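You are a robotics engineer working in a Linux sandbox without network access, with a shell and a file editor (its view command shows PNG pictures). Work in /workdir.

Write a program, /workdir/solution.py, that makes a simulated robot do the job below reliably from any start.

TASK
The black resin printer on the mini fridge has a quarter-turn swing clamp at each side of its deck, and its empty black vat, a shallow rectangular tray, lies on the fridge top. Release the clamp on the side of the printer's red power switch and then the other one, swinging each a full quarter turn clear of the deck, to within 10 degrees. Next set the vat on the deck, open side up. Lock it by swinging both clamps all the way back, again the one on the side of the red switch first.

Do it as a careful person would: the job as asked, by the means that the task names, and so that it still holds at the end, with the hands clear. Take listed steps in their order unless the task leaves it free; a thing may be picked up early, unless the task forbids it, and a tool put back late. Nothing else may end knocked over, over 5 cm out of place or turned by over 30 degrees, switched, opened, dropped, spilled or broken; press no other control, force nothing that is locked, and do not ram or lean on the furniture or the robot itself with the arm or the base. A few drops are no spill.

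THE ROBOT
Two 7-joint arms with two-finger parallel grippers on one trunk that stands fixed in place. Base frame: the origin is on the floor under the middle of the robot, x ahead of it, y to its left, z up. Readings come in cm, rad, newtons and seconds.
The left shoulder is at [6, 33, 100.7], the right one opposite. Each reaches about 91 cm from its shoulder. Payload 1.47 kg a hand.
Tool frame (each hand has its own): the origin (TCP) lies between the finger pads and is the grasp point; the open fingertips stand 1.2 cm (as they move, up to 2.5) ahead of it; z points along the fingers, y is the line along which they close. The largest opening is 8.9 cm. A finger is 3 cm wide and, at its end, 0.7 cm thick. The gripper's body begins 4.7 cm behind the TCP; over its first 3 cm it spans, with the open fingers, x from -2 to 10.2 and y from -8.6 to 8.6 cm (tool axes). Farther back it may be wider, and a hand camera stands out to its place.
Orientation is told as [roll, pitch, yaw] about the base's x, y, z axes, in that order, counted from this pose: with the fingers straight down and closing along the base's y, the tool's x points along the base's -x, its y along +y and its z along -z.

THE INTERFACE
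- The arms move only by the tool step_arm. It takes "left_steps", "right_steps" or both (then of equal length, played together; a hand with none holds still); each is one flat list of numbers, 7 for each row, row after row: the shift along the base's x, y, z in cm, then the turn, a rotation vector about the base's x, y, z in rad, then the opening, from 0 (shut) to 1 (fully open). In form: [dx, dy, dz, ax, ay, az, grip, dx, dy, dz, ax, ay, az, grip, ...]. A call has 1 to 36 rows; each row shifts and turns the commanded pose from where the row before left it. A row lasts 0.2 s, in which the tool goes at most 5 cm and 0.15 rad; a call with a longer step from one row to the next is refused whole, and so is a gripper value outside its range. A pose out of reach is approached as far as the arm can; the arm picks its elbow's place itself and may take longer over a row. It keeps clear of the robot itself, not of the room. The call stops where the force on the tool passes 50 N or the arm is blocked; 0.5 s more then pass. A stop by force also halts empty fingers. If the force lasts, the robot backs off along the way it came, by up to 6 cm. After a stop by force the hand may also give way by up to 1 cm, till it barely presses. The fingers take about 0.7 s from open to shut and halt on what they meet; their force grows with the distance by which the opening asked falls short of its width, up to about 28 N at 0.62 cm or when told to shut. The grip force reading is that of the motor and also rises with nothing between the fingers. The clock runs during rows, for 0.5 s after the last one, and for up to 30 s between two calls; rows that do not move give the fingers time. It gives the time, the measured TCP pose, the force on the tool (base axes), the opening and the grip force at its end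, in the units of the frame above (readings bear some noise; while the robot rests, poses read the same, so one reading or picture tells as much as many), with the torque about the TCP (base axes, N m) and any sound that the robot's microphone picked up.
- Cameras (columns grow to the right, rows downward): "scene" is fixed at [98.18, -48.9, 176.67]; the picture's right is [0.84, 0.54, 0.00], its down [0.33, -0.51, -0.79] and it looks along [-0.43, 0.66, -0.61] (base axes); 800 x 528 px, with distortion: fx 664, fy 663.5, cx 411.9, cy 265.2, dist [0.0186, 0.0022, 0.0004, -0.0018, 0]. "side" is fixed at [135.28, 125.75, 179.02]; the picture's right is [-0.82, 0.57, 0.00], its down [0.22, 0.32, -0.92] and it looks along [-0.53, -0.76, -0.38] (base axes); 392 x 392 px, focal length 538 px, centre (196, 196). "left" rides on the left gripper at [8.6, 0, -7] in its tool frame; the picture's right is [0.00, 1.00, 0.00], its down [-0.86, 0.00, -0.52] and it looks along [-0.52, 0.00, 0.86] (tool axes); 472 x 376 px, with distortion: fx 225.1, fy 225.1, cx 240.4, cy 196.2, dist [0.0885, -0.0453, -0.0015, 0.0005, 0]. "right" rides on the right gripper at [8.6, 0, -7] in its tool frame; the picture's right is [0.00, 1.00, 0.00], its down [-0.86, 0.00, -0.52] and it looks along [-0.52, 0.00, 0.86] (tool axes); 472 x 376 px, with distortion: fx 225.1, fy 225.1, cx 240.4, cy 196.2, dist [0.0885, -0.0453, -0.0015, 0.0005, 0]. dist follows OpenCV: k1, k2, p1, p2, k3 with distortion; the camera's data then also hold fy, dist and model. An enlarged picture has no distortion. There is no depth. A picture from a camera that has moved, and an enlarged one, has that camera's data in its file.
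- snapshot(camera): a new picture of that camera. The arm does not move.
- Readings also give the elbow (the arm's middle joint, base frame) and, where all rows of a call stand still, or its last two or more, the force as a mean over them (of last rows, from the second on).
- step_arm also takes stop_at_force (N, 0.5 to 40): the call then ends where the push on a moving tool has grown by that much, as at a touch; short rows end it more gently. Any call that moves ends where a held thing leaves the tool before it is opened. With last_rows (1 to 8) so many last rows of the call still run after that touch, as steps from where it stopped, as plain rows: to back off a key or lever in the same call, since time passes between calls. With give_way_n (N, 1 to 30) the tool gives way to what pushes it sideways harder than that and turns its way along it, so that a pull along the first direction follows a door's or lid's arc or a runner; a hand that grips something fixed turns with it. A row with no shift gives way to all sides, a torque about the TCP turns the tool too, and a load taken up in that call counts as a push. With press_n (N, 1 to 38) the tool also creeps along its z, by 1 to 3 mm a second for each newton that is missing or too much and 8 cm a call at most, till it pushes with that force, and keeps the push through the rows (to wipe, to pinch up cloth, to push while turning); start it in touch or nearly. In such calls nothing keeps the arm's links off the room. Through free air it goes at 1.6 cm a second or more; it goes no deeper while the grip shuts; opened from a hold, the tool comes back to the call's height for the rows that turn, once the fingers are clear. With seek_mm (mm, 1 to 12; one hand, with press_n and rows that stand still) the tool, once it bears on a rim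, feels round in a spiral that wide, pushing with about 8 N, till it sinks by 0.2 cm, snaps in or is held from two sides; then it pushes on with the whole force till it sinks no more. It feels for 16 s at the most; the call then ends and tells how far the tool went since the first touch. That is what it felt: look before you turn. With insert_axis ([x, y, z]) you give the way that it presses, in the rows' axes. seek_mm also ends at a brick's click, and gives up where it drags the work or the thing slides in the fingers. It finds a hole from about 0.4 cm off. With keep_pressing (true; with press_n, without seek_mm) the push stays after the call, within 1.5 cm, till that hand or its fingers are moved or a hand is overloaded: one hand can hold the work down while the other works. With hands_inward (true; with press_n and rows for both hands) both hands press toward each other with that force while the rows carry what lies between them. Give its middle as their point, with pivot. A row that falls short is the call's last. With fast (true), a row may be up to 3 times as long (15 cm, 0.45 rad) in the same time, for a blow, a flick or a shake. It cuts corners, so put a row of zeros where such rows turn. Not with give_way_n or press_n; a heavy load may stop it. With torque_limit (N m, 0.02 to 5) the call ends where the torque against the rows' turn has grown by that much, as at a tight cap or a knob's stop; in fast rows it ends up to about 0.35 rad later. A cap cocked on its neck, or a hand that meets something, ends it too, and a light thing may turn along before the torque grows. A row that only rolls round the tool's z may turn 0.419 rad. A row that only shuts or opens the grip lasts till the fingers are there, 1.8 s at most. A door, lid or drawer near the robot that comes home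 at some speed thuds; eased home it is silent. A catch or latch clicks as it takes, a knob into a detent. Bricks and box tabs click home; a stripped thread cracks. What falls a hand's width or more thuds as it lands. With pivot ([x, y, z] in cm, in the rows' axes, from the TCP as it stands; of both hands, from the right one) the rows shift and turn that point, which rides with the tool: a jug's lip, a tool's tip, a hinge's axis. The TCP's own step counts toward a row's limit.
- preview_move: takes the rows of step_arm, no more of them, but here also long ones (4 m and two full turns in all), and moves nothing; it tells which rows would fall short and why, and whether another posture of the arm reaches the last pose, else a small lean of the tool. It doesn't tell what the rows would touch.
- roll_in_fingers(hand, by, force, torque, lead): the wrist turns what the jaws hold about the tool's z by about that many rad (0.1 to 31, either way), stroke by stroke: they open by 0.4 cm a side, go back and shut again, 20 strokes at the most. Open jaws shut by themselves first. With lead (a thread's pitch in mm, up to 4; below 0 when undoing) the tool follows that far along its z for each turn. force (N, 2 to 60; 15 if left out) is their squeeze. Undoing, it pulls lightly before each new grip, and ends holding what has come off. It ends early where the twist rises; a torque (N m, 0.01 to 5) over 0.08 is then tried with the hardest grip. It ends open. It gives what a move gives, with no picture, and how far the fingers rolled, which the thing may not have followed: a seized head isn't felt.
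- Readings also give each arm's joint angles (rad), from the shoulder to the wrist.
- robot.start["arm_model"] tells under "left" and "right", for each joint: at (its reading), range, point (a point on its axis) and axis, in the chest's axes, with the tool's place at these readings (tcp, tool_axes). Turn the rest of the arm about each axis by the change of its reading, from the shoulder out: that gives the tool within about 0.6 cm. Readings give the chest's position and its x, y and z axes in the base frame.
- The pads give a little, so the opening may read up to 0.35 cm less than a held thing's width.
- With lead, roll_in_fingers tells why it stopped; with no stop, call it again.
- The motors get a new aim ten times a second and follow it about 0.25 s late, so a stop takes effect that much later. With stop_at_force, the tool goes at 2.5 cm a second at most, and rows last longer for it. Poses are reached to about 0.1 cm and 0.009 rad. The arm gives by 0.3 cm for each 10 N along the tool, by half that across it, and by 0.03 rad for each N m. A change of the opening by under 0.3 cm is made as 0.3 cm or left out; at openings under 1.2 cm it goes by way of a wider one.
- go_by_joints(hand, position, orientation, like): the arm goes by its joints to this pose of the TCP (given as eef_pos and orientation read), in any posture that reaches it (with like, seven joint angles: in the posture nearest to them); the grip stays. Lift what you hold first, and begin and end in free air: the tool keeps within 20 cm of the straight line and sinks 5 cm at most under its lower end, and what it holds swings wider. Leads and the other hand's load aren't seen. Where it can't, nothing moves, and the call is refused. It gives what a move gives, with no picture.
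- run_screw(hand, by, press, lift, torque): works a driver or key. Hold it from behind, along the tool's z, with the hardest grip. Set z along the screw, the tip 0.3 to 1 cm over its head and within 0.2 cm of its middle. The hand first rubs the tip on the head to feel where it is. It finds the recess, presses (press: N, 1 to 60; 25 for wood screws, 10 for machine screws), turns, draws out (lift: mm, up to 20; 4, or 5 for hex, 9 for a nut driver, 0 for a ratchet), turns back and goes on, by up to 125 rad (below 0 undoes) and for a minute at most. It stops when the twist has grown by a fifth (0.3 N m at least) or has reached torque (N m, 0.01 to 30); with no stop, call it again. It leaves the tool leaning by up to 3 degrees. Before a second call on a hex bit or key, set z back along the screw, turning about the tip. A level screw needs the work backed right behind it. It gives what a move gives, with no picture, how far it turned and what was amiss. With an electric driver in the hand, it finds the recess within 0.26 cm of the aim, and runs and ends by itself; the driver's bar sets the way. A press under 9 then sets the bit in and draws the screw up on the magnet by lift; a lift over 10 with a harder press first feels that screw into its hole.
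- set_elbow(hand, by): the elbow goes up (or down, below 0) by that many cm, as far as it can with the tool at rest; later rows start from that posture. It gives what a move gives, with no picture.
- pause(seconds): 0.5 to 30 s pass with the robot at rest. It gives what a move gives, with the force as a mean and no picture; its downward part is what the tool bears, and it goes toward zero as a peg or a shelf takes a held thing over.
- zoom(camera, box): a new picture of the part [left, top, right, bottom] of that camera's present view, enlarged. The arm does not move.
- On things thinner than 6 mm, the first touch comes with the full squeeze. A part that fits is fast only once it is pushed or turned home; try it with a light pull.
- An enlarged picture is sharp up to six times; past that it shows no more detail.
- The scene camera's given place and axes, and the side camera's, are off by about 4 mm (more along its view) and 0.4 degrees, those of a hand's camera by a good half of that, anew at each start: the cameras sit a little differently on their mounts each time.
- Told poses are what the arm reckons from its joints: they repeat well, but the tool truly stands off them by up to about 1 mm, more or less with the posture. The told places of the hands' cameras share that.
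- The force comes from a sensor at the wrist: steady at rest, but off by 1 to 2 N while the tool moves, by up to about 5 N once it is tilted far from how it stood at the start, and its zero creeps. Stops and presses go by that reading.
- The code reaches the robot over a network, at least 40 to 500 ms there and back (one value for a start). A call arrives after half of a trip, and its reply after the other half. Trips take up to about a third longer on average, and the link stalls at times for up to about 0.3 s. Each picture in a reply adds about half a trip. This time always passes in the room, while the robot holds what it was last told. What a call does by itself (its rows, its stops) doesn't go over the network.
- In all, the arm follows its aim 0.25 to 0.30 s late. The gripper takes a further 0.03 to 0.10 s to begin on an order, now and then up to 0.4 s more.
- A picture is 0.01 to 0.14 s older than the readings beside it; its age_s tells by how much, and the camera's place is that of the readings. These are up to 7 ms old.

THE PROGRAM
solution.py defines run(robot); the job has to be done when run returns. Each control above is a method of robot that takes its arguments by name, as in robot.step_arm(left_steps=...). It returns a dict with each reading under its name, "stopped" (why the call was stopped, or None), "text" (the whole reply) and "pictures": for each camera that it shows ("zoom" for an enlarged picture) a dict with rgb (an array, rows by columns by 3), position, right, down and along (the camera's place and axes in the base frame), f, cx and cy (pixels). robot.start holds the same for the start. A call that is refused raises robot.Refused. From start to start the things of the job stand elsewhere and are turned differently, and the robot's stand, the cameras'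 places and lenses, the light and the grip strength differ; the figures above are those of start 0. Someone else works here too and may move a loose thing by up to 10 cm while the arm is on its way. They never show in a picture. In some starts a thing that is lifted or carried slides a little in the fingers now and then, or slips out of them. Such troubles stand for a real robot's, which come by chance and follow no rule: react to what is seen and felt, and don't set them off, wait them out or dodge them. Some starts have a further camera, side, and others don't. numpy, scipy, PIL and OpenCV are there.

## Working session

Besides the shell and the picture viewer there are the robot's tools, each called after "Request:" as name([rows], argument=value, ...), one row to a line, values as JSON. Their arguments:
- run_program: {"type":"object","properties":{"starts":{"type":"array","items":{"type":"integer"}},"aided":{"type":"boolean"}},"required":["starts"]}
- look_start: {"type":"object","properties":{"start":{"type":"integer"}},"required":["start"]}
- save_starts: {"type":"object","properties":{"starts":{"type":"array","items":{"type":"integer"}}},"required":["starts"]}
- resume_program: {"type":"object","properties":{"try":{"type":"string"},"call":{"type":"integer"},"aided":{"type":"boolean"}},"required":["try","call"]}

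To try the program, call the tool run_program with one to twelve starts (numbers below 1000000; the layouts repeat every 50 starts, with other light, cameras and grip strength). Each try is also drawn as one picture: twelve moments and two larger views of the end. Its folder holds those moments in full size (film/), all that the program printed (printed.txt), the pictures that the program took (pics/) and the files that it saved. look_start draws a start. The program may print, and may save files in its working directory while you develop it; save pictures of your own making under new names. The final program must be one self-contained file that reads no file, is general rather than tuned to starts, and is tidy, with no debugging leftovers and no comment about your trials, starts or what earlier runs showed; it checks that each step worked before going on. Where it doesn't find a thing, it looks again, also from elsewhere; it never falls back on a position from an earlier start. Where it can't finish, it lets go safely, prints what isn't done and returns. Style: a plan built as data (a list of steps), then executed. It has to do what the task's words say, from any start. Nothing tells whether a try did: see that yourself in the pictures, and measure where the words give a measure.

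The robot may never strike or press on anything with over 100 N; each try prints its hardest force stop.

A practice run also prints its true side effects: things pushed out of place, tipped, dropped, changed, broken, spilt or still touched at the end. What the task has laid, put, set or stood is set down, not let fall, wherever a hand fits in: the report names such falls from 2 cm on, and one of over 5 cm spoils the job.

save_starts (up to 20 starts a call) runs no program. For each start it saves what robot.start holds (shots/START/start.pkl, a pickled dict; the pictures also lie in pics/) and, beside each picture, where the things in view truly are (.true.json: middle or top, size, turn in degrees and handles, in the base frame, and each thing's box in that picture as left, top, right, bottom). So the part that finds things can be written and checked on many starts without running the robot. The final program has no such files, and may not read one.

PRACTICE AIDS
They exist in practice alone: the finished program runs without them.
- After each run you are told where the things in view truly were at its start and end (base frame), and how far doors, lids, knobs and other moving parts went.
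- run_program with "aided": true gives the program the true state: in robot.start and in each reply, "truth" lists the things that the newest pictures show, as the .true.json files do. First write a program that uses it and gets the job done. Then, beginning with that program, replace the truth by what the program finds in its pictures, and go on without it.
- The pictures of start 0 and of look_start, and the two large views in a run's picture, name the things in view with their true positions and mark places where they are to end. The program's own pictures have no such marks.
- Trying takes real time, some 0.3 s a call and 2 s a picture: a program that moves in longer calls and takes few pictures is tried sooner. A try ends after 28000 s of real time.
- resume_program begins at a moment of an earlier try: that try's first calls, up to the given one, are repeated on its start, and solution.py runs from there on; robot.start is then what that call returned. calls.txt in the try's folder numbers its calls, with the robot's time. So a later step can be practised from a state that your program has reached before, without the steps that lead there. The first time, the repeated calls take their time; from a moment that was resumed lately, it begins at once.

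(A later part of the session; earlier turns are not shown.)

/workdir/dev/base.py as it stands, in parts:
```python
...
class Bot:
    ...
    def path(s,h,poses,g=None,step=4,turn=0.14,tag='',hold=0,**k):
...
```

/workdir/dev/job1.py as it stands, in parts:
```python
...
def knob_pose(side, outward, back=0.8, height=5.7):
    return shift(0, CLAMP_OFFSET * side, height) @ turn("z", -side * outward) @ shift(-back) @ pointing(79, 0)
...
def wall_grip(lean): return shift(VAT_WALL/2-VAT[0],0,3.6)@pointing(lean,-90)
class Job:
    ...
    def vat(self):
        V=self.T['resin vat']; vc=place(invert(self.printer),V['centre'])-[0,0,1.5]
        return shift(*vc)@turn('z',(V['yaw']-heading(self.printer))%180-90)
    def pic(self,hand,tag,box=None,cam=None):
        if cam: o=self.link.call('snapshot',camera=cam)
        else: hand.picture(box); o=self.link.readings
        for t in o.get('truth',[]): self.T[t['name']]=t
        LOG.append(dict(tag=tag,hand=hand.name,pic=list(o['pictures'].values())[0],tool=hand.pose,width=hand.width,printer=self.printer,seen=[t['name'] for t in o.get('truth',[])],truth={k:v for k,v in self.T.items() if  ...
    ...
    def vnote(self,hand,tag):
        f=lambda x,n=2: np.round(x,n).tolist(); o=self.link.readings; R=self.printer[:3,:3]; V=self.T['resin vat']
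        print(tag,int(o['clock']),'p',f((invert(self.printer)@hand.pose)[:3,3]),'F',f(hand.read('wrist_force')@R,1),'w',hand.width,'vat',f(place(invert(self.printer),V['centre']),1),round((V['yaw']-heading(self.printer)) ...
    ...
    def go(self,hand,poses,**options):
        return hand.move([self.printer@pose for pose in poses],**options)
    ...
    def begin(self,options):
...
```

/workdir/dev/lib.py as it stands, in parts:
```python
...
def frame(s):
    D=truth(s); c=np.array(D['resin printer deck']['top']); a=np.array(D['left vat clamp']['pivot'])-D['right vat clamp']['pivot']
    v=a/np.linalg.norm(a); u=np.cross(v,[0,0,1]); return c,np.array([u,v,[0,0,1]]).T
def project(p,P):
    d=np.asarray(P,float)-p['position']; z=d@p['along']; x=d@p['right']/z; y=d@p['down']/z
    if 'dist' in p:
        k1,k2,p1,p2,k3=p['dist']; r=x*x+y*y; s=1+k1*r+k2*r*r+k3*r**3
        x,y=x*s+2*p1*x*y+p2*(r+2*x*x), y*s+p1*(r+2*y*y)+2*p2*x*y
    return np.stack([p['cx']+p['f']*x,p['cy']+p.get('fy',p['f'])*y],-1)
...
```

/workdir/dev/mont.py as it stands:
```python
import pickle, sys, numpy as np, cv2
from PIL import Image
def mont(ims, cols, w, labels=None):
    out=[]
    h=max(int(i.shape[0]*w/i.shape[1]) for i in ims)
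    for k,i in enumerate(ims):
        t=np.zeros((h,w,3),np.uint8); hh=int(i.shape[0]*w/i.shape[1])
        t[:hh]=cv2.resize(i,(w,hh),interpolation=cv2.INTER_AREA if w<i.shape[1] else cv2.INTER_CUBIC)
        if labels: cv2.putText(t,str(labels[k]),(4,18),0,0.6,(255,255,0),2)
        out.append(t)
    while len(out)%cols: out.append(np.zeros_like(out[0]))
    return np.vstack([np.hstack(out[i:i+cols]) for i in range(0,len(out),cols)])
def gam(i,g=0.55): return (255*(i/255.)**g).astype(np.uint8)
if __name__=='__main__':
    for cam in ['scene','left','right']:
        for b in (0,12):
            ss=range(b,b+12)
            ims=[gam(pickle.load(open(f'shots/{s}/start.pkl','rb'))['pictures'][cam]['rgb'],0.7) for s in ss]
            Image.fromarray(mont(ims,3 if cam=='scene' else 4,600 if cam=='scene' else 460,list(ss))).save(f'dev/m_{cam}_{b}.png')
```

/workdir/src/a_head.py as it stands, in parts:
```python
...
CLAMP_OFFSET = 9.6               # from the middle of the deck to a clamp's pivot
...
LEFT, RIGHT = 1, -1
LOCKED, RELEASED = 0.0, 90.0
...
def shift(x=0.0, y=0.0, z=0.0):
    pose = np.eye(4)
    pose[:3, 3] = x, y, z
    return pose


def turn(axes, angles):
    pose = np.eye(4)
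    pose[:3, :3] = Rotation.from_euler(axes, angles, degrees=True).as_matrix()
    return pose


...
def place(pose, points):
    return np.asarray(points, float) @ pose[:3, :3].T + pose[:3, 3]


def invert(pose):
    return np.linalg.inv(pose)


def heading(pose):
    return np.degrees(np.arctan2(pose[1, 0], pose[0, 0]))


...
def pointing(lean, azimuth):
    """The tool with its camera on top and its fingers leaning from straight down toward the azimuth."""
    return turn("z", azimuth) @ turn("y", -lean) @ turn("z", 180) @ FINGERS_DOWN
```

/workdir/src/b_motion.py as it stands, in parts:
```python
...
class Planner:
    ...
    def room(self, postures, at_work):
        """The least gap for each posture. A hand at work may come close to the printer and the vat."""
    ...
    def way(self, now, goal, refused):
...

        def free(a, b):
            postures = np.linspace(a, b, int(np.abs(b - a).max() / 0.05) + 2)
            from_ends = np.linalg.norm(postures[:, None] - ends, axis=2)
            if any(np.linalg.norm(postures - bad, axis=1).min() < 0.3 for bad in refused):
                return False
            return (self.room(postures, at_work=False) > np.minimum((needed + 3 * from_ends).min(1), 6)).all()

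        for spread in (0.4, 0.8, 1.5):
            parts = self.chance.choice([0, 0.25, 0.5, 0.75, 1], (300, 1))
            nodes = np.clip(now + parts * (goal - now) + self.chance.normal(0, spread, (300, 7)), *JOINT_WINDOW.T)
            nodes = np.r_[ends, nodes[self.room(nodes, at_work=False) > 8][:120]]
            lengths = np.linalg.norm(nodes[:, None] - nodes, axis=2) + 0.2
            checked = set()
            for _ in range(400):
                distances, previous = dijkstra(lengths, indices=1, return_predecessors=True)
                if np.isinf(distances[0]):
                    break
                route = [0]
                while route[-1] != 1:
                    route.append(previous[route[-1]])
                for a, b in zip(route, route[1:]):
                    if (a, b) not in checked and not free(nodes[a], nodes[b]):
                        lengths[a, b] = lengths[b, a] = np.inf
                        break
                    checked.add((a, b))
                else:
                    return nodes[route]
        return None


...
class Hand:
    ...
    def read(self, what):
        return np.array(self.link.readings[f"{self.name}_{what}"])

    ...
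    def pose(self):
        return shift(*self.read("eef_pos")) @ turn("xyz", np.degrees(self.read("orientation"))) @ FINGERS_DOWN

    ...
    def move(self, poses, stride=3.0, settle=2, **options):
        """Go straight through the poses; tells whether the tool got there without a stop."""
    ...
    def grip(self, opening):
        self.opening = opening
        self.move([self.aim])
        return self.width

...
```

```bash
cd /workdir && cat dev/job1.py dev/x4.py dev/fake.py dev/lg.py dev/lib.py
```

```text
import pickle
LOG=[]; RESUME=None
def knob_pose(side, outward, back=0.8, height=5.7):
    return shift(0, CLAMP_OFFSET * side, height) @ turn("z", -side * outward) @ shift(-back) @ pointing(79, 0)
def tipped(x, z, angle):
    return shift(x, 0, z) @ turn("y", -angle) @ shift(VAT[0])
def wall_grip(lean): return shift(VAT_WALL/2-VAT[0],0,3.6)@pointing(lean,-90)
class Job:
    def __init__(self, robot):
        self.link = Link(robot)
        self.T={}
        if RESUME is not None:
            import json,glob
            st=pickle.load(open(f'/workdir/shots/{RESUME}/start.pkl','rb')); self.link.readings=st
            self.T={t['name']:t for t in json.load(open(glob.glob(f'/workdir/shots/{RESUME}/pics/*.true.json')[0]))['things']}
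        self.hands = {name: Hand(self.link, name) for name in ("left", "right")}
        if RESUME is not None:
            self.link.call('pause',seconds=0.5)
            for h in self.hands.values(): h.aim=h.pose; h.opening=min(h.width,8.9)
        self.chance = np.random.default_rng(0)
        self.T.update({t['name']:t for t in robot.start['truth']})
        T=self.T; a=np.array(T['left vat clamp']['pivot'])-T['right vat clamp']['pivot']
        self.printer=shift(*T['resin printer deck']['top'])@turn('z',np.degrees(np.arctan2(a[1],a[0]))-90)
    def vat(self):
        V=self.T['resin vat']; vc=place(invert(self.printer),V['centre'])-[0,0,1.5]
        return shift(*vc)@turn('z',(V['yaw']-heading(self.printer))%180-90)
    def pic(self,hand,tag,box=None,cam=None):
        if cam: o=self.link.call('snapshot',camera=cam)
        else: hand.picture(box); o=self.link.readings
        for t in o.get('truth',[]): self.T[t['name']]=t
        LOG.append(dict(tag=tag,hand=hand.name,pic=list(o['pictures'].values())[0],tool=hand.pose,width=hand.width,printer=self.printer,seen=[t['name'] for t in o.get('truth',[])],truth={k:v for k,v in self.T.items() if 'vat' in k or 'deck' in k}))
    def note(self,hand,tag):
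        f=lambda x,n=2: np.round(x,n).tolist(); o=self.link.readings; R=self.printer[:3,:3]; V=self.T['resin vat']
        print(tag,hand.name[0],int(o['clock']),'e',f(step_between(hand.aim,hand.pose)[:3]@R),'F',f(hand.read('wrist_force')@R,1),'Mz',f(hand.read('ft_torque')[2]),'w',hand.width,'cl',self.T['left vat clamp']['now'],self.T['right vat clamp']['now'],(o['stopped'] or '')[:70])
    def vnote(self,hand,tag):
        f=lambda x,n=2: np.round(x,n).tolist(); o=self.link.readings; R=self.printer[:3,:3]; V=self.T['resin vat']
        print(tag,int(o['clock']),'p',f((invert(self.printer)@hand.pose)[:3,3]),'F',f(hand.read('wrist_force')@R,1),'w',hand.width,'vat',f(place(invert(self.printer),V['centre']),1),round((V['yaw']-heading(self.printer))%180-90),V['tilt'],(o['stopped'] or '')[:70])
    def other(self,hand): return next(h for h in self.hands.values() if h is not hand)
    def planner(self, hand, other_posture=None):
        other=self.other(hand)
        posture=other.posture if other_posture is None else other_posture
        return Planner(hand.chain, self.printer, other.chain.balls(posture[None]), self.chance)
    def go(self,hand,poses,**options):
        return hand.move([self.printer@pose for pose in poses],**options)
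    def travel(self,hand,posture):
        planner=self.planner(hand)
        if planner.room(hand.posture[None],False)[0]<planner.MARGIN:
            home=np.abs(hand.posture-hand.home).max()<0.1
            self.go(hand,[shift(-7)@invert(self.printer)@hand.aim])
            if home: hand.home=hand.posture
        if not hand.travel(posture,planner): raise Unfinished('no way')
    def park(self,hand):
        if np.abs(hand.posture-hand.home).max()>0.3: self.travel(hand,hand.home)
    def begin(self,options):
        for hand,poses,choice in options:
            posture,cost=self.planner(hand,self.other(hand).home).best_posture(hand.posture,[self.printer@pose for pose in poses])
            if cost<8.5:
                self.park(self.other(hand)); self.travel(hand,posture)
                c2=self.planner(hand).rehearse(hand.posture[None],[self.printer@pose for pose in poses])[0]
                if np.abs(hand.posture-posture).max()>0.15: print('   off %.2f cost %.1f %.1f'%(np.abs(hand.posture-posture).max(),cost,c2))
                if c2<9: return hand,choice
        raise Unfinished('out of reach')
    def look(self,target,views):
        hand=self.hands['left']
        return self.begin([(hand,[hand.looking(target,*v)],v) for v in views])
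    def survey(self):
        for views in ([(38,42,-30),(38,42,-50)],[(30,55,-80),(30,52,-65)],[(29,26,-3),(30,28,-25)]):
            hand,v=self.look((0,0,0),views); self.pic(hand,'deck'); self.pic(hand,'deckz',[120,100,360,292])
    def swing(self,side,goal):
        L,R=self.hands['left'],self.hands['right']
        arcs=[(L,5,62),(L,18,75),(L,-10,47),(L,30,70)] if side==LEFT else [(L,-32,7),(R,-32,7),(L,-32,-3),(R,-32,-3),(L,-32,-9),(R,-32,-9)]
        options=[]
        for hand,a,b in arcs:
            a,b=(a,b) if goal==RELEASED else (b,a)
            options.append((hand,[knob_pose(side,a,17,8),knob_pose(side,a,4.5)]+[knob_pose(side,x) for x in np.linspace(a,b,4)]+[knob_pose(side,b,4.5),knob_pose(side,b,17,8)],(a,b)))
        hand,(a,b)=self.begin(options); print('swing',side,goal,hand.name,a,b)
        hand.opening=3.6; box=[160,150,320,278]
        self.go(hand,[knob_pose(side,a,4.5)]); self.pic(hand,f'knob{side}',box)
        arc=[knob_pose(side,x) for x in np.linspace(a,b,int(abs(a-b)/5)+2)]
        n=int(np.ceil(113/abs(a-b)))
        for k in range(n):
            self.go(hand,arc[:1] if k==0 else arc[::-1],stride=1.5); k==0 and self.note(hand,' at')
            hand.grip(0); 0
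            self.go(hand,arc,settle=3); self.note(hand,' end')
            hand.grip(3.6); 0
            self.go(hand,[knob_pose(side,b,4.5)]); self.pic(hand,f'knob{side}',box)
        self.note(hand,' done')
        self.go(hand,[knob_pose(side,b,17,8)])
    def set_vat(self):
        for views in([(36,62,-50),(36,62,-70)],[(28,70,-95),(30,70,-80)]):
            hand,v=self.look((-19,0,-15) if views[0][0]==36 else self.vat()[:3,3],views); hand.grip(8.9); self.pic(hand,'vat'); self.pic(hand,'vatz',[120,100,360,292])
        vat=self.vat()
        def carry(psi): return [shift(-18,0,-10),tipped(-23.5,1.3,12),tipped(-5.7,1.3,12),tipped(-5.7,0,12),tipped(-5.7,0,psi)]
        def leave(psi): return [tipped(-5.7,3,psi+4),tipped(-16,4,12)]
        G=wall_grip(47)
        hand,psi=self.begin([(hand,[x@G for x in [shift(z=9)@vat,vat,shift(z=3)@vat]+carry(psi)+leave(psi)],psi) for psi in(4,8,12)])
        print('psi',psi)
        self.pic(hand,'above'); vat=self.vat(); hand.opening=3.6
        self.go(hand,[shift(z=3)@vat@G,vat@G],stride=1.5); self.vnote(hand,' down')
        hand.grip(0); self.pic(hand,'held'); self.pic(hand,'heldz',[20,90,320,330]); self.vnote(hand,' grip')
        self.go(hand,[shift(z=3)@vat@G],stride=1); self.pic(hand,'held'); self.vnote(hand,' lift')
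        C=[x@G for x in carry(psi)]
        self.go(hand,C[:2],stride=2); self.pic(hand,'held'); self.pic(hand,'heldz',[20,90,320,330]); self.vnote(hand,' front')
        self.go(hand,[tipped(-13,1.3,12)@G],stride=1.5); self.pic(hand,'held'); self.vnote(hand,' mid')
        self.go(hand,C[2:3],stride=1,stop_at_force=5); self.pic(hand,'held'); self.pic(hand,'scene',cam='scene'); self.vnote(hand,' in')
        self.go(hand,[shift(z=-0.5)@C[3]],stride=0.15,stop_at_force=3); self.vnote(hand,' touch')
        self.go(hand,C[3:],stride=0.5); self.pic(hand,'held'); self.vnote(hand,' low')
        for w in(1.3,1.7,2.4): hand.grip(w)
        self.pic(hand,'set'); self.vnote(hand,' open')
        self.go(hand,[x@G for x in leave(psi)],stride=1.5); self.vnote(hand,' away'); hand.grip(8.9)
        for views in ([(30,52,-75),(30,50,-60)],[(30,36,-10),(30,36,-30)]):
            hand,v=self.look((0,0,1),views); self.pic(hand,'seated',[100,84,380,308])
        self.vnote(hand,' seated')
def run(robot):
    job=Job(robot)
    try:
        job.survey()
        job.swing(LEFT,RELEASED); job.swing(RIGHT,RELEASED); job.set_vat(); job.swing(LEFT,LOCKED); job.swing(RIGHT,LOCKED)
    finally: pickle.dump(LOG,open('log.pkl','wb'))
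def run(robot):
    job=Job(robot); hand=job.hands['left']; side=LEFT; Z=5.3
    def read():
        o=job.link.readings
        for t in o.get('truth',[]): job.T[t['name']]=t
        F=hand.read('wrist_force'); M=hand.read('ft_torque')+np.cross(hand.pose[:3,3]-place(job.printer,[0,9.6,5.7]),F)/100
        s=[l for l in o['text'].split('\n') if 'sound' in l.lower() or 'click' in l.lower()]
        if s: print(s)
        return job.T['left vat clamp']['now'],M[2],hand.width
    hand.opening=3.6; A=np.linspace(62,6,15)
    def sweep():
        out=[]
        for a in A: job.go(hand,[knob_pose(side,a,0.5,Z)],settle=2); out.append(read())
        return np.array(out)
    base=sweep()
    for k in range(4):
        job.go(hand,[knob_pose(side,a,0.5,Z) for a in A[::-1]]); hand.grip(0); r=sweep()
        print(' '.join('%.1f/%.2f'%(a,b) for a,b in zip(r[:,0],base[:,1]-r[:,1])),'w',r[:,2].tolist())
        hand.grip(3.6); print('opened',read()[0],job.T['resin vat']['centre'],job.T['resin vat']['yaw'])
# kinematic stand-in for the robot, to catch plain bugs before a run
import sys,pickle,json,glob,time,copy; sys.path.insert(0,'/workdir/dev')
exec(open('/workdir/solution.py').read())
class Fake:
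    class Refused(Exception): pass
    def __init__(s,n):
        s.start=pickle.load(open(f'/workdir/shots/{n}/start.pkl','rb')); s.start['truth']=json.load(open(glob.glob(f'/workdir/shots/{n}/pics/*.true.json')[0]))['things']
        s.o=dict(s.start); s.ch={h:Chain(s.start,h) for h in('left','right')}; s.cmd={h:s.ch[h].tool for h in s.ch}; s.n=0; s.ag=9; s.ags=[]; s.hops=0
    def set(s,h,q):
        T=s.ch[h].forward(q[None])[0][0]; s.o=dict(s.o); s.o[h+'_joint angles']=q.tolist(); s.o[h+'_eef_pos']=T[:3,3].tolist(); s.o[h+'_orientation']=Rotation.from_matrix((T@FINGERS_DOWN)[:3,:3]).as_euler('xyz').tolist(); s.n+=1
    def go_by_joints(s,hand,position,orientation,like):
        s.set(hand,np.array(like)); s.cmd[hand]=s.ch[hand].forward(np.array([like]))[0][0]; s.hops+=1; s.ag<9 and s.ags.append(round(float(s.ag),2)); s.ag=9; return s.o
    def step_arm(s,**k):
        h='left' if 'left_steps' in k else 'right'; q=np.array([s.o[h+'_joint angles']]); rows=np.reshape(k[h+'_steps'],(-1,7)); assert len(rows)<=36
        for r in rows:
            assert np.linalg.norm(r[:3])<=5 and np.linalg.norm(r[3:6])<=.15 and 0<=r[6]<=1
            p=s.cmd[h][:3,3]+r[:3]; s.cmd[h]=nudge(r)@s.cmd[h]; s.cmd[h][:3,3]=p
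            for _ in range(4): q,m=s.ch[h].approach(q,s.cmd[h],1e-5)
            s.ag=min(s.ag,s.ch[h].agility(q)[0])
            if m[0]>3e-3 or Planner.slack(q)[0]<-0.12: print('!!! track',m,q.round(2))
        s.set(h,q[0]); s.o[h+'_gripper_width']=r[6]*8.9; return s.o
    def snapshot(s,camera): return s.o
    def zoom(s,camera,box): return dict(s.o,pictures={'zoom':s.start['pictures'][camera]})
import io,contextlib,os
os.chdir('/tmp')
for n in map(int,sys.argv[1:]):
    f=Fake(n); t=time.time(); b=io.StringIO()
    try:
        with contextlib.redirect_stdout(b): run(f)
    except Unfinished as e: print('FAILED',e)
    print(n,[l for l in b.getvalue().split('\n') if l and l[0]!=' '],f.n,f.hops,f.ags,round(f.ag,2),'%.0fs'%(time.time()-t),flush=True)
import pickle,sys; sys.path.insert(0,'/workdir/dev')
from mont import *
def log(r): return pickle.load(open(f'/workdir/runs/{r}/log.pkl','rb'))
def sheet(E,cols=4,w=470,g=0.5,f='/workdir/dev/a.png'):
    Image.fromarray(mont([gam(e['pic']['rgb'],g) for e in E],cols,w,['%s %s %s'%(e['tag'],e['truth']['left vat clamp']['now'],e['truth']['right vat clamp']['now']) for e in E])).save(f)
import pickle, json, glob, numpy as np, cv2, sys
sys.path.insert(0,'/workdir/dev')
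from mont import *
def loadpic(f):
    p={k:(np.array(v) if isinstance(v,list) else v) for k,v in json.load(open(f[:-4]+'.json')).items()}
    p['rgb']=np.array(Image.open(f).convert('RGB')); return p
def truth(s):
    T=json.load(open(glob.glob(f'/workdir/shots/{s}/pics/*.true.json')[0]))['things']
    return {t['name']:t for t in T}
def frame(s):
    D=truth(s); c=np.array(D['resin printer deck']['top']); a=np.array(D['left vat clamp']['pivot'])-D['right vat clamp']['pivot']
    v=a/np.linalg.norm(a); u=np.cross(v,[0,0,1]); return c,np.array([u,v,[0,0,1]]).T
def project(p,P):
    d=np.asarray(P,float)-p['position']; z=d@p['along']; x=d@p['right']/z; y=d@p['down']/z
    if 'dist' in p:
        k1,k2,p1,p2,k3=p['dist']; r=x*x+y*y; s=1+k1*r+k2*r*r+k3*r**3
        x,y=x*s+2*p1*x*y+p2*(r+2*x*x), y*s+p1*(r+2*y*y)+2*p2*x*y
    return np.stack([p['cx']+p['f']*x,p['cy']+p.get('fy',p['f'])*y],-1)
def ray(p,px):
    K=np.array([[p['f'],0,p['cx']],[0,p.get('fy',p['f']),p['cy']],[0,0,1]])
    n=cv2.undistortPoints(np.array(px,float).reshape(-1,1,2),K,np.array(p.get('dist',np.zeros(5)),float)).reshape(-1,2)
    return n[:,:1]*p['right']+n[:,1:]*p['down']+p['along']
def onz(p,px,z):
    r=ray(p,px); return p['position']+r*((z-p['position'][2])/r[:,2:])
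def box(lo,hi):
    C=np.array([[x,y,z] for x in (lo[0],hi[0]) for y in (lo[1],hi[1]) for z in (lo[2],hi[2])],float)
    return [(C[i],C[j]) for i in range(8) for j in range(i) if bin(i^j).count('1')==1]
def draw(img,p,segs,c,R,col,k=1):
    for a,b in segs:
        P=c+np.linspace(a,b,8)@R.T
        if ((P-p['position'])@p['along']).min()<1: continue
        q=(project(p,P)+0.5)*k-0.5
        cv2.polylines(img,[np.round(q*16).astype(np.int32)],False,col,1,cv2.LINE_AA,4)
```

```bash
cd /workdir && cat dev/meas1.py dev/mont.py; python3 - <<'E'
import json,glob
T=json.load(open(glob.glob('/workdir/shots/7/pics/*.true.json')[0]))
for t in T['things']: print(t)
E
ls shots shots/7/pics; ls runs/012_start7 runs/012_start7/pics | head -30
```

```text
from kin import *
from scipy.optimize import least_squares
from scipy.ndimage import map_coordinates, gaussian_filter
def adj(p,e):
    B=np.array([p['right'],p['down'],p['along']]).T; B=Rot.from_matrix(B).as_matrix(); B2=B@Rot.from_rotvec(e[3:]).as_matrix()
    q=dict(p); q['position']=p['position']+B@e[:3]; q['right'],q['down'],q['along']=B2.T; return q
def rectpts(x,hu,hv,n=24):
    C=np.array([[-hu,-hv,0],[hu,-hv,0],[hu,hv,0],[-hu,hv,0]]); t=np.linspace(0.06,0.94,n)[:,None]
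    P=np.vstack([C[i]+(C[(i+1)%4]-C[i])*t for i in range(4)]); N=np.repeat([[0,-1,0],[1,0,0],[0,1,0],[-1,0,0]],n,0); T=np.cross(N,[0,0,1])
    R=rod([0,0,1],x[3]); return x[:3]+P@R.T,N@R.T,T@R.T
def fit(pics,x0,free=True):
    x=np.r_[x0,4.1,6.55,np.zeros(6)]
    F=[gaussian_filter((p['rgb'][...,2].astype(float)-p['rgb'][...,1]),0.8) for p in pics]
    for reach in(1.0,0.4,0.2):
        obs=[]
        for p,f in zip(pics,F):
            q=adj(p,x[6:]); P,N,T=rectpts(x[:4],x[4],x[5]); s=np.linspace(-reach,reach,81)
            px=project(q,P[:,None]+s[:,None]*N[:,None]); v=map_coordinates(f,[px[...,1],px[...,0]],order=1)
            g=-np.gradient(v,axis=1); g=np.maximum(g-0.4*g.max(1,keepdims=True),0); k=(g*s).sum(1)/(g.sum(1)+1e-9)
            t=project(q,P+0.01*T)-project(q,P); n=np.c_[-t[:,1],t[:,0]]; n/=np.linalg.norm(n,axis=1)[:,None]
            obs.append((project(q,P+k[:,None]*N),n))
        def res(x):
            P,_,_=rectpts(x[:4],x[4],x[5])
            return np.r_[np.concatenate([((project(adj(p,x[6:]),P)-o)*n).sum(1) for p,(o,n) in zip(pics,obs)]),x[6:9]/0.25*3,x[9:]/0.004*3]
        r=least_squares(res,x,loss='cauchy',f_scale=0.5); x=r.x
    return x,np.median(np.abs(r.fun))
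if __name__=='__main__':
    c,R=frame(2); yaw=np.arctan2(R[1,0],R[0,0])
    pics=[loadpic('../runs/005_start2/pics/'+f+'.png') for f in('005_zoom','009_zoom','033_zoom','004_left','007_left')]
    x,m=fit(pics,np.r_[c,yaw]); print(np.round(x,3),m,c,yaw)
    ims=[]
    c2=x[:3];R2=rod([0,0,1],x[3])
    # rectified views at the deck's level and at the ribs' top
    for p in pics[:2]:
        q=adj(p,x[6:])
        for z in (0,0.4):
            U,V=np.meshgrid(np.linspace(8,-10,541),np.linspace(12,-12,721),indexing='ij')
            px=project(q,c2+np.stack([U,V,U*0+z],-1)@R2.T).astype(np.float32)
            im=gam(cv2.remap(q['rgb'],px[...,0],px[...,1],cv2.INTER_CUBIC),0.45)
            for u in(-5.7,5.7):
                for v in(-8.6,8.6): cv2.drawMarker(im,(int((12-v)*30),int((8-u)*30)),(255,255,0),cv2.MARKER_CROSS,14,1)
            cv2.rectangle(im,(int((12-8.6)*30),int((8-5.7)*30)),(int((12+8.6)*30),int((8+5.7)*30)),(0,160,0),1)
            ims.append(im)
    Image.fromarray(mont(ims,2,900,['z0','z.4']*2)).save('a.png')
import pickle, sys, numpy as np, cv2
from PIL import Image
def mont(ims, cols, w, labels=None):
    out=[]
    h=max(int(i.shape[0]*w/i.shape[1]) for i in ims)
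    for k,i in enumerate(ims):
        t=np.zeros((h,w,3),np.uint8); hh=int(i.shape[0]*w/i.shape[1])
        t[:hh]=cv2.resize(i,(w,hh),interpolation=cv2.INTER_AREA if w<i.shape[1] else cv2.INTER_CUBIC)
        if labels: cv2.putText(t,str(labels[k]),(4,18),0,0.6,(255,255,0),2)
        out.append(t)
    while len(out)%cols: out.append(np.zeros_like(out[0]))
    return np.vstack([np.hstack(out[i:i+cols]) for i in range(0,len(out),cols)])
def gam(i,g=0.55): return (255*(i/255.)**g).astype(np.uint8)
if __name__=='__main__':
    for cam in ['scene','left','right']:
        for b in (0,12):
            ss=range(b,b+12)
            ims=[gam(pickle.load(open(f'shots/{s}/start.pkl','rb'))['pictures'][cam]['rgb'],0.7) for s in ss]
            Image.fromarray(mont(ims,3 if cam=='scene' else 4,600 if cam=='scene' else 460,list(ss))).save(f'dev/m_{cam}_{b}.png')
{'name': 'left vat clamp', 'centre': [68.3, 1.4, 110.8], 'handles': [[68.1, 1.5, 111.4]], 'moves': 'turns', 'axis': [0.0, 0.0, -1.0], 'pivot': [68.1, 1.5, 110.0], 'now': 0.0, 'shut_open': [0.0, 90.0], 'box': [217, 210, 224, 220]}
{'name': 'right vat clamp', 'centre': [79.9, -13.4, 110.8], 'handles': [[80.1, -13.5, 111.4]], 'moves': 'turns', 'axis': [0.0, 0.0, 1.0], 'pivot': [80.1, -13.5, 110.0], 'now': 0.0, 'shut_open': [0.0, 90.0], 'box': [267, 224, 276, 232]}
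{'name': 'resin vat', 'centre': [57.0, -11.9, 91.5], 'size': [17.2, 11.4, 3.0], 'yaw': -48.0, 'tilt': 0, 'foot_top_z': [90.0, 93.0], 'box': [168, 275, 233, 314]}
{'name': 'resin printer deck', 'top': [74.1, -6.0, 106.6], 'size': [17.0, 11.6], 'yaw': -52.0}
shots:
0
1
10
11
12
13
14
15
16
17
18
19
2
20
21
22
23
24
25
26
27
28
29
3
4
5
6
7
8
9

shots/7/pics:
000_left.json
000_left.png
000_left.true.json
000_right.json
000_right.png
000_right.true.json
000_scene.json
000_scene.png
000_scene.true.json
000_side.json
000_side.png
000_side.true.json
runs/012_start7:
calls.txt
film
film.png
log.pkl
pics
printed.txt
solution.py

runs/012_start7/pics:
000_left.json
000_left.png
000_right.json
000_right.png
000_scene.json
000_scene.png
000_side.json
000_side.png
012_left.json
012_left.png
013_zoom.json
013_zoom.png
019_left.json
019_left.png
020_zoom.json
020_zoom.png
033_left.json
033_left.png
034_zoom.json
034_zoom.png
```

View /workdir/start0/pics/000_scene.png

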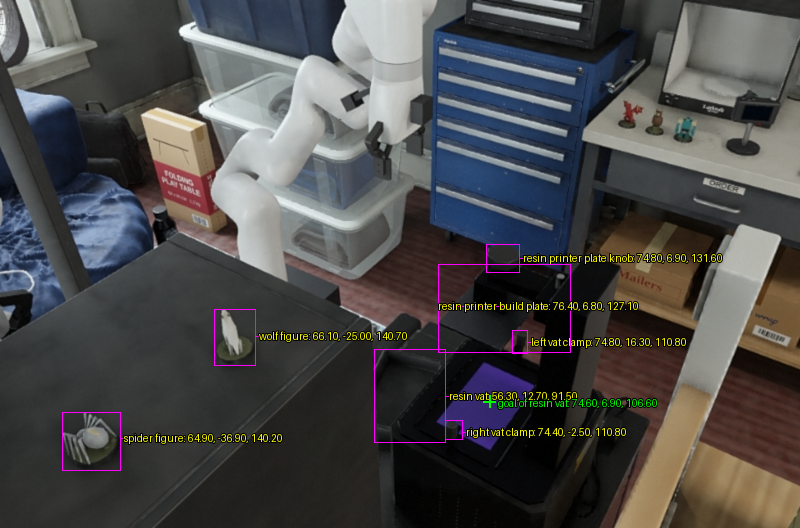

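```bash
cd /workdir && cat > dev/m2.py <<'E'
import sys; sys.path.insert(0,'/workdir/dev')
from lib import *
ims=[];lab=[]
for s in range(30):
    st=pickle.load(open(f'/workdir/shots/{s}/start.pkl','rb')); c,R=frame(s)
    p={k:np.array(v) if isinstance(v,list) else v for k,v in st['pictures']['scene'].items()}
    q=project(p,c).astype(int); im=np.pad(p['rgb'],((80,80),(80,80),(0,0)))
    ims.append(gam(im[q[1]+20:q[1]+140,q[0]:q[0]+160],0.7)); lab.append('%d %s'%(s,'S' if 'side' in st['pictures'] else ''))
Image.fromarray(mont(ims,6,260,lab)).save('/workdir/dev/a.png')
ims=[];lab=[]
for s in range(30):
    st=pickle.load(open(f'/workdir/shots/{s}/start.pkl','rb'))
    ims.append(gam(st['pictures']['left']['rgb'],0.7)); lab.append(s)
Image.fromarray(mont(ims,6,260,lab)).save('/workdir/dev/b.png')
E
python3 dev/m2.py
```

```text
(no output)
```

View /workdir/dev/a.png

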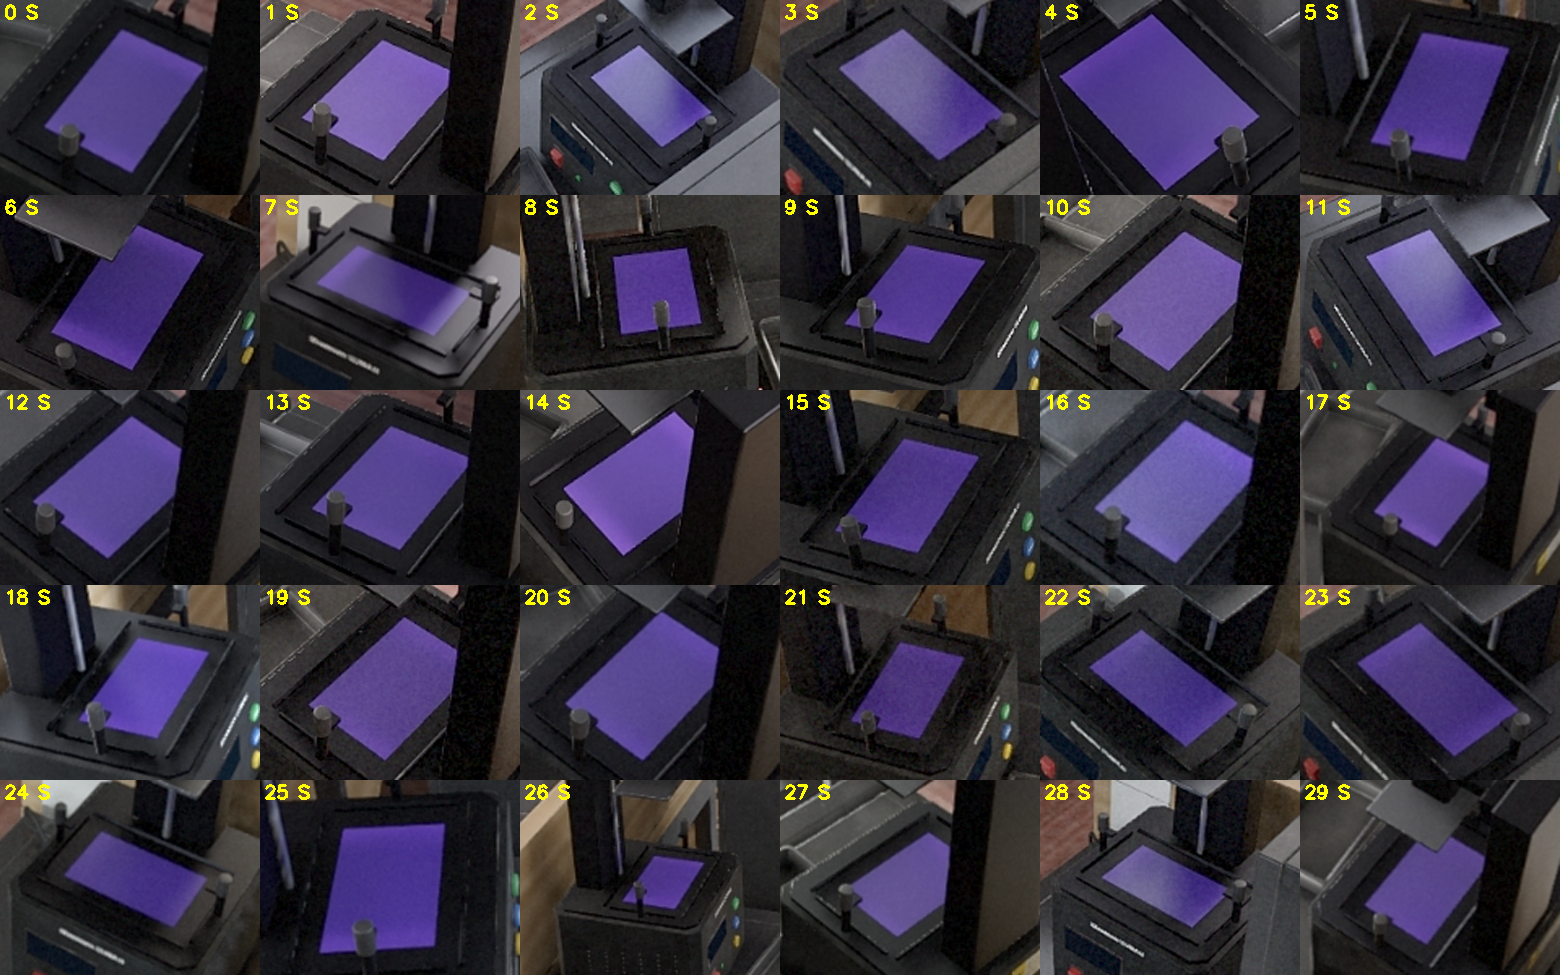

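```bash
cd /workdir && python3 - <<'E'
s=open('src/b_motion.py').read()
s=s.replace("def free(a, b):","def free(a, b, clearance):")
s=s.replace("""            return (self.room(postures, at_work=False) > np.minimum((needed + 3 * from_ends).min(1), 6)).all()

        for spread in (0.4, 0.8, 1.5):""","""            return (self.room(postures, at_work=False) > np.minimum((needed + 3 * from_ends).min(1), clearance)).all()

        for spread, clearance in ((0.4, 6), (0.8, 6), (1.5, 6), (0.4, 4.5), (0.8, 4.5), (0.6, 3.5), (1.2, 3.5)):""")
s=s.replace("nodes[self.room(nodes, at_work=False) > 8][:120]","nodes[self.room(nodes, at_work=False) > clearance + 2][:120]")
s=s.replace("not free(nodes[a], nodes[b])","not free(nodes[a], nodes[b], clearance)")
open('src/b_motion.py','w').write(s)
j=open('dev/job1.py').read()
a=j.index("    def swing(self"); b=j.index("    def set_vat")
j=j[:a]+'''    def twist(self,hand,side):
        F=hand.read('wrist_force'); return (hand.read('ft_torque')+np.cross(hand.pose[:3,3]-place(self.printer,[0,9.6*side,5]),F)/100)[2]*side
    def ang(self,side):
        for t in self.link.readings.get('truth',[]): self.T[t['name']]=t
        return self.T[('left' if side==1 else 'right')+' vat clamp']['now']
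    def click(self): return 'click' in self.link.readings['text']
    def swing(self,side,goal):
        L,R=self.hands['left'],self.hands['right']
        arcs=[(L,5,62),(L,18,75),(L,-10,47),(L,30,70)] if side==LEFT else [(L,-32,7),(R,-32,7),(L,-32,-3),(R,-32,-3),(L,-32,-9),(R,-32,-9)]
        options=[]
        for hand,a,b in arcs:
            a,b=(a,b) if goal==RELEASED else (b,a)
            options.append((hand,[knob_pose(side,a,17,8),knob_pose(side,a,4.5)]+[knob_pose(side,x) for x in np.linspace(a,b,4)]+[knob_pose(side,b,4.5),knob_pose(side,b,17,8)],(a,b)))
        hand,(a,b)=self.begin(options); out=f'S{side} {hand.name[0]} {a},{b}:'
        hand.opening=3.6; box=[160,150,320,278]; self.pic(hand,f'entry{side}')
        self.go(hand,[knob_pose(side,a,4.5)]); self.pic(hand,f'knob{side}',box)
        arc=[knob_pose(side,x) for x in np.linspace(a,b,int(abs(a-b)/5)+2)]
        n=int(np.ceil((113 if goal==RELEASED else 90)/abs(a-b)))
        for k in range(n):
            self.go(hand,arc[:1] if k==0 else arc[::-1],stride=1.5)
            w=hand.grip(0); F=np.linalg.norm(hand.read('wrist_force'))
            self.go(hand,arc,settle=2); m=self.twist(hand,side); c=self.click(); F=hand.read('wrist_force')
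            hand.grip(3.6); out+=' %.0f/%.2f/%.0fN%s'%(self.ang(side),m-self.twist(hand,side),np.linalg.norm(F-hand.read('wrist_force')),'C'*c)
            if goal==RELEASED or k==n-1: self.go(hand,[knob_pose(side,b,4.5)]); self.pic(hand,f'knob{side}',box); out+='=%.0f'%self.ang(side)
        if goal==LOCKED:
            a=min(a,40); A=np.linspace(a,max(b,a-30),6); done=False
            P=[shift(y=0)@knob_pose(side,x,1.2,5.14)@shift(y=0) for x in A]
            P=[shift(0,CLAMP_OFFSET*side,5.14)@turn('z',-side*x)@shift(-1.2,-0.5*side)@pointing(79,0) for x in A]
            for k in range(3):
                hand.opening=4.2
                self.go(hand,[knob_pose(side,b),knob_pose(side,(a+b)/2),shift(z=0.6)@P[0],P[0]],stride=1.0); m0=self.twist(hand,side); F0=hand.read('wrist_force')
                w=hand.grip(0); c=self.click(); out+=' | w%.2f %.0f%s Fz%.0f'%(w,self.ang(side),'C'*c,(hand.read('wrist_force')-F0)[2]); last=c
                for p in P[1:]:
                    self.go(hand,[p],settle=1); c=self.click(); out+=' %.0f/%.2f%s'%(self.ang(side),self.twist(hand,side)-m0,'C'*c)
                    if last: done=True; break
                    last=c
                done=done or last
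                out+=' w%.2f'%hand.width; hand.grip(4.2); self.go(hand,[shift(z=0.6)@invert(self.printer)@hand.aim])
                if done: break
            self.go(hand,[knob_pose(side,b,4.5)]); self.pic(hand,f'knob{side}',box); out+='=%.0f'%self.ang(side)
        print(out)
        self.go(hand,[knob_pose(side,b,17,8)]); self.pic(hand,f'exit{side}')
'''+j[b:]
j=j.replace("""        print(tag,int(o['clock']),'p',f((invert(self.printer)@hand.pose)[:3,3]),'F',f(hand.read('wrist_force')@R,1),'w',hand.width,'vat',f(place(invert(self.printer),V['centre']),1),round((V['yaw']-heading(self.printer))%180-90),V['tilt'],(o['stopped'] or '')[:70])""",
"""        g=place(invert(hand.pose@invert(wall_grip(47))),V['centre'])-[0,0,1.5]
        if tag in (' seated',' open',' first'): g=place(invert(self.printer),V['centre'])-[0,0,1.5]
        print(tag,*f(g,1),round((V['yaw']-heading(self.printer))%180-90),V['tilt'],end=';')""")
j=j.replace("        return hand.move([self.printer@pose for pose in poses],**options)","""        ok=hand.move([self.printer@pose for pose in poses],**options)
        if not ok: print('[',(self.link.readings['stopped'] or 'reach')[:50],np.round((invert(self.printer)@hand.pose)[:3,3],2),']',end='')
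        return ok""")
j=j.replace("        vat=self.vat()\n        def carry","        vat=self.vat(); self.vnote(hand,' first')\n        def carry")
j=j.replace("print('psi',psi)","print('psi',psi,end='')").replace("-5.7,","-5.6,")
j=j.replace("self.pic(hand,'above'); vat=self.vat(); hand.opening=3.6\n        self.go(hand,[shift(z=3)@vat@G,vat@G],stride=1.5)","self.pic(hand,'above'); self.vnote(hand,' first'); vat=self.vat(); hand.opening=3.6\n        self.go(hand,[shift(z=4)@vat@G],stride=1.5); self.pic(hand,'above'); vat=self.vat(); self.go(hand,[shift(z=4)@vat@G,vat@G],stride=1.5)")
j=j.replace("self.vnote(hand,' seated')","self.vnote(hand,' seated'); print()")
j=j.replace("        for views in([(36,62,-50)","        self.vnote(self.hands['left'],' first')\n        for views in([(36,62,-50)")
open('dev/job2.py','w').write(j)
E
cat src/a_head.py src/b_motion.py src/c_view.py dev/job2.py > solution.py && (time python3 dev/fake.py 7 0 | cut -c1-600)
```

```text
7 ['S1 l 5,62: 0/0.00/0N=0 0/0.00/0N=0', 'S-1 r -32,7: 0/0.00/0N=0 0/0.00/0N=0 0/0.00/0N=0', 'S1 l 62,5: 0/0.00/0N 0/0.00/0N=0 | w0.00 0 Fz0 0/0.00 0/0.00 0/0.00 0/0.00 0/0.00 w0.00 | w0.00 0 Fz0 0/0.00 0/0.00 0/0.00 0/0.00 0/0.00 w0.00 | w0.00 0 Fz0 0/0.00 0/0.00 0/0.00 0/0.00 0/0.00 w0.00=0', 'S-1 r 7,-32: 0/0.00/0N 0/0.00/0N 0/0.00/0N=0 | w0.00 0 Fz0 0/0.00 0/0.00 0/0.00 0/0.00 0/0.00 w0.00 | w0.00 0 Fz0 0/0.00 0/0.00 0/0.00 0/0.00 0/0.00 w0.00 | w0.00 0 Fz0 0/0.00 0/0.00 0/0.00 0/0.00 0/0.00 w0.00=0'] 211 84 [0.23, 0.19, 0.25, 0.26, 0.28, 0.26] 0.09 5s
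0 ['S1 l 5,62: 0/0.00/0N=0 0/0.00/0N=0', 'S-1 l -32,7: 0/0.00/0N=0 0/0.00/0N=0 0/0.00/0N=0', 'S1 l 62,5: 0/0.00/0N 0/0.00/0N=0 | w0.00 0 Fz0 0/0.00 0/0.00 0/0.00 0/0.00 0/0.00 w0.00 | w0.00 0 Fz0 0/0.00 0/0.00 0/0.00 0/0.00 0/0.00 w0.00 | w0.00 0 Fz0 0/0.00 0/0.00 0/0.00 0/0.00 0/0.00 w0.00=0', 'S-1 l 7,-32: 0/0.00/0N 0/0.00/0N 0/0.00/0N=0 | w0.00 0 Fz0 0/0.00 0/0.00 0/0.00 0/0.00 0/0.00 w0.00 | w0.00 0 Fz0 0/0.00 0/0.00 0/0.00 0/0.00 0/0.00 w0.00 | w0.00 0 Fz0 0/0.00 0/0.00 0/0.00 0/0.00 0/0.00 w0.00=0'] 201 74 [0.25, 0.25, 0.26, 0.4, 0.22, 0.09] 0.24 6s
real	0m11.323s
user	0m11.126s
sys	0m0.260s
```

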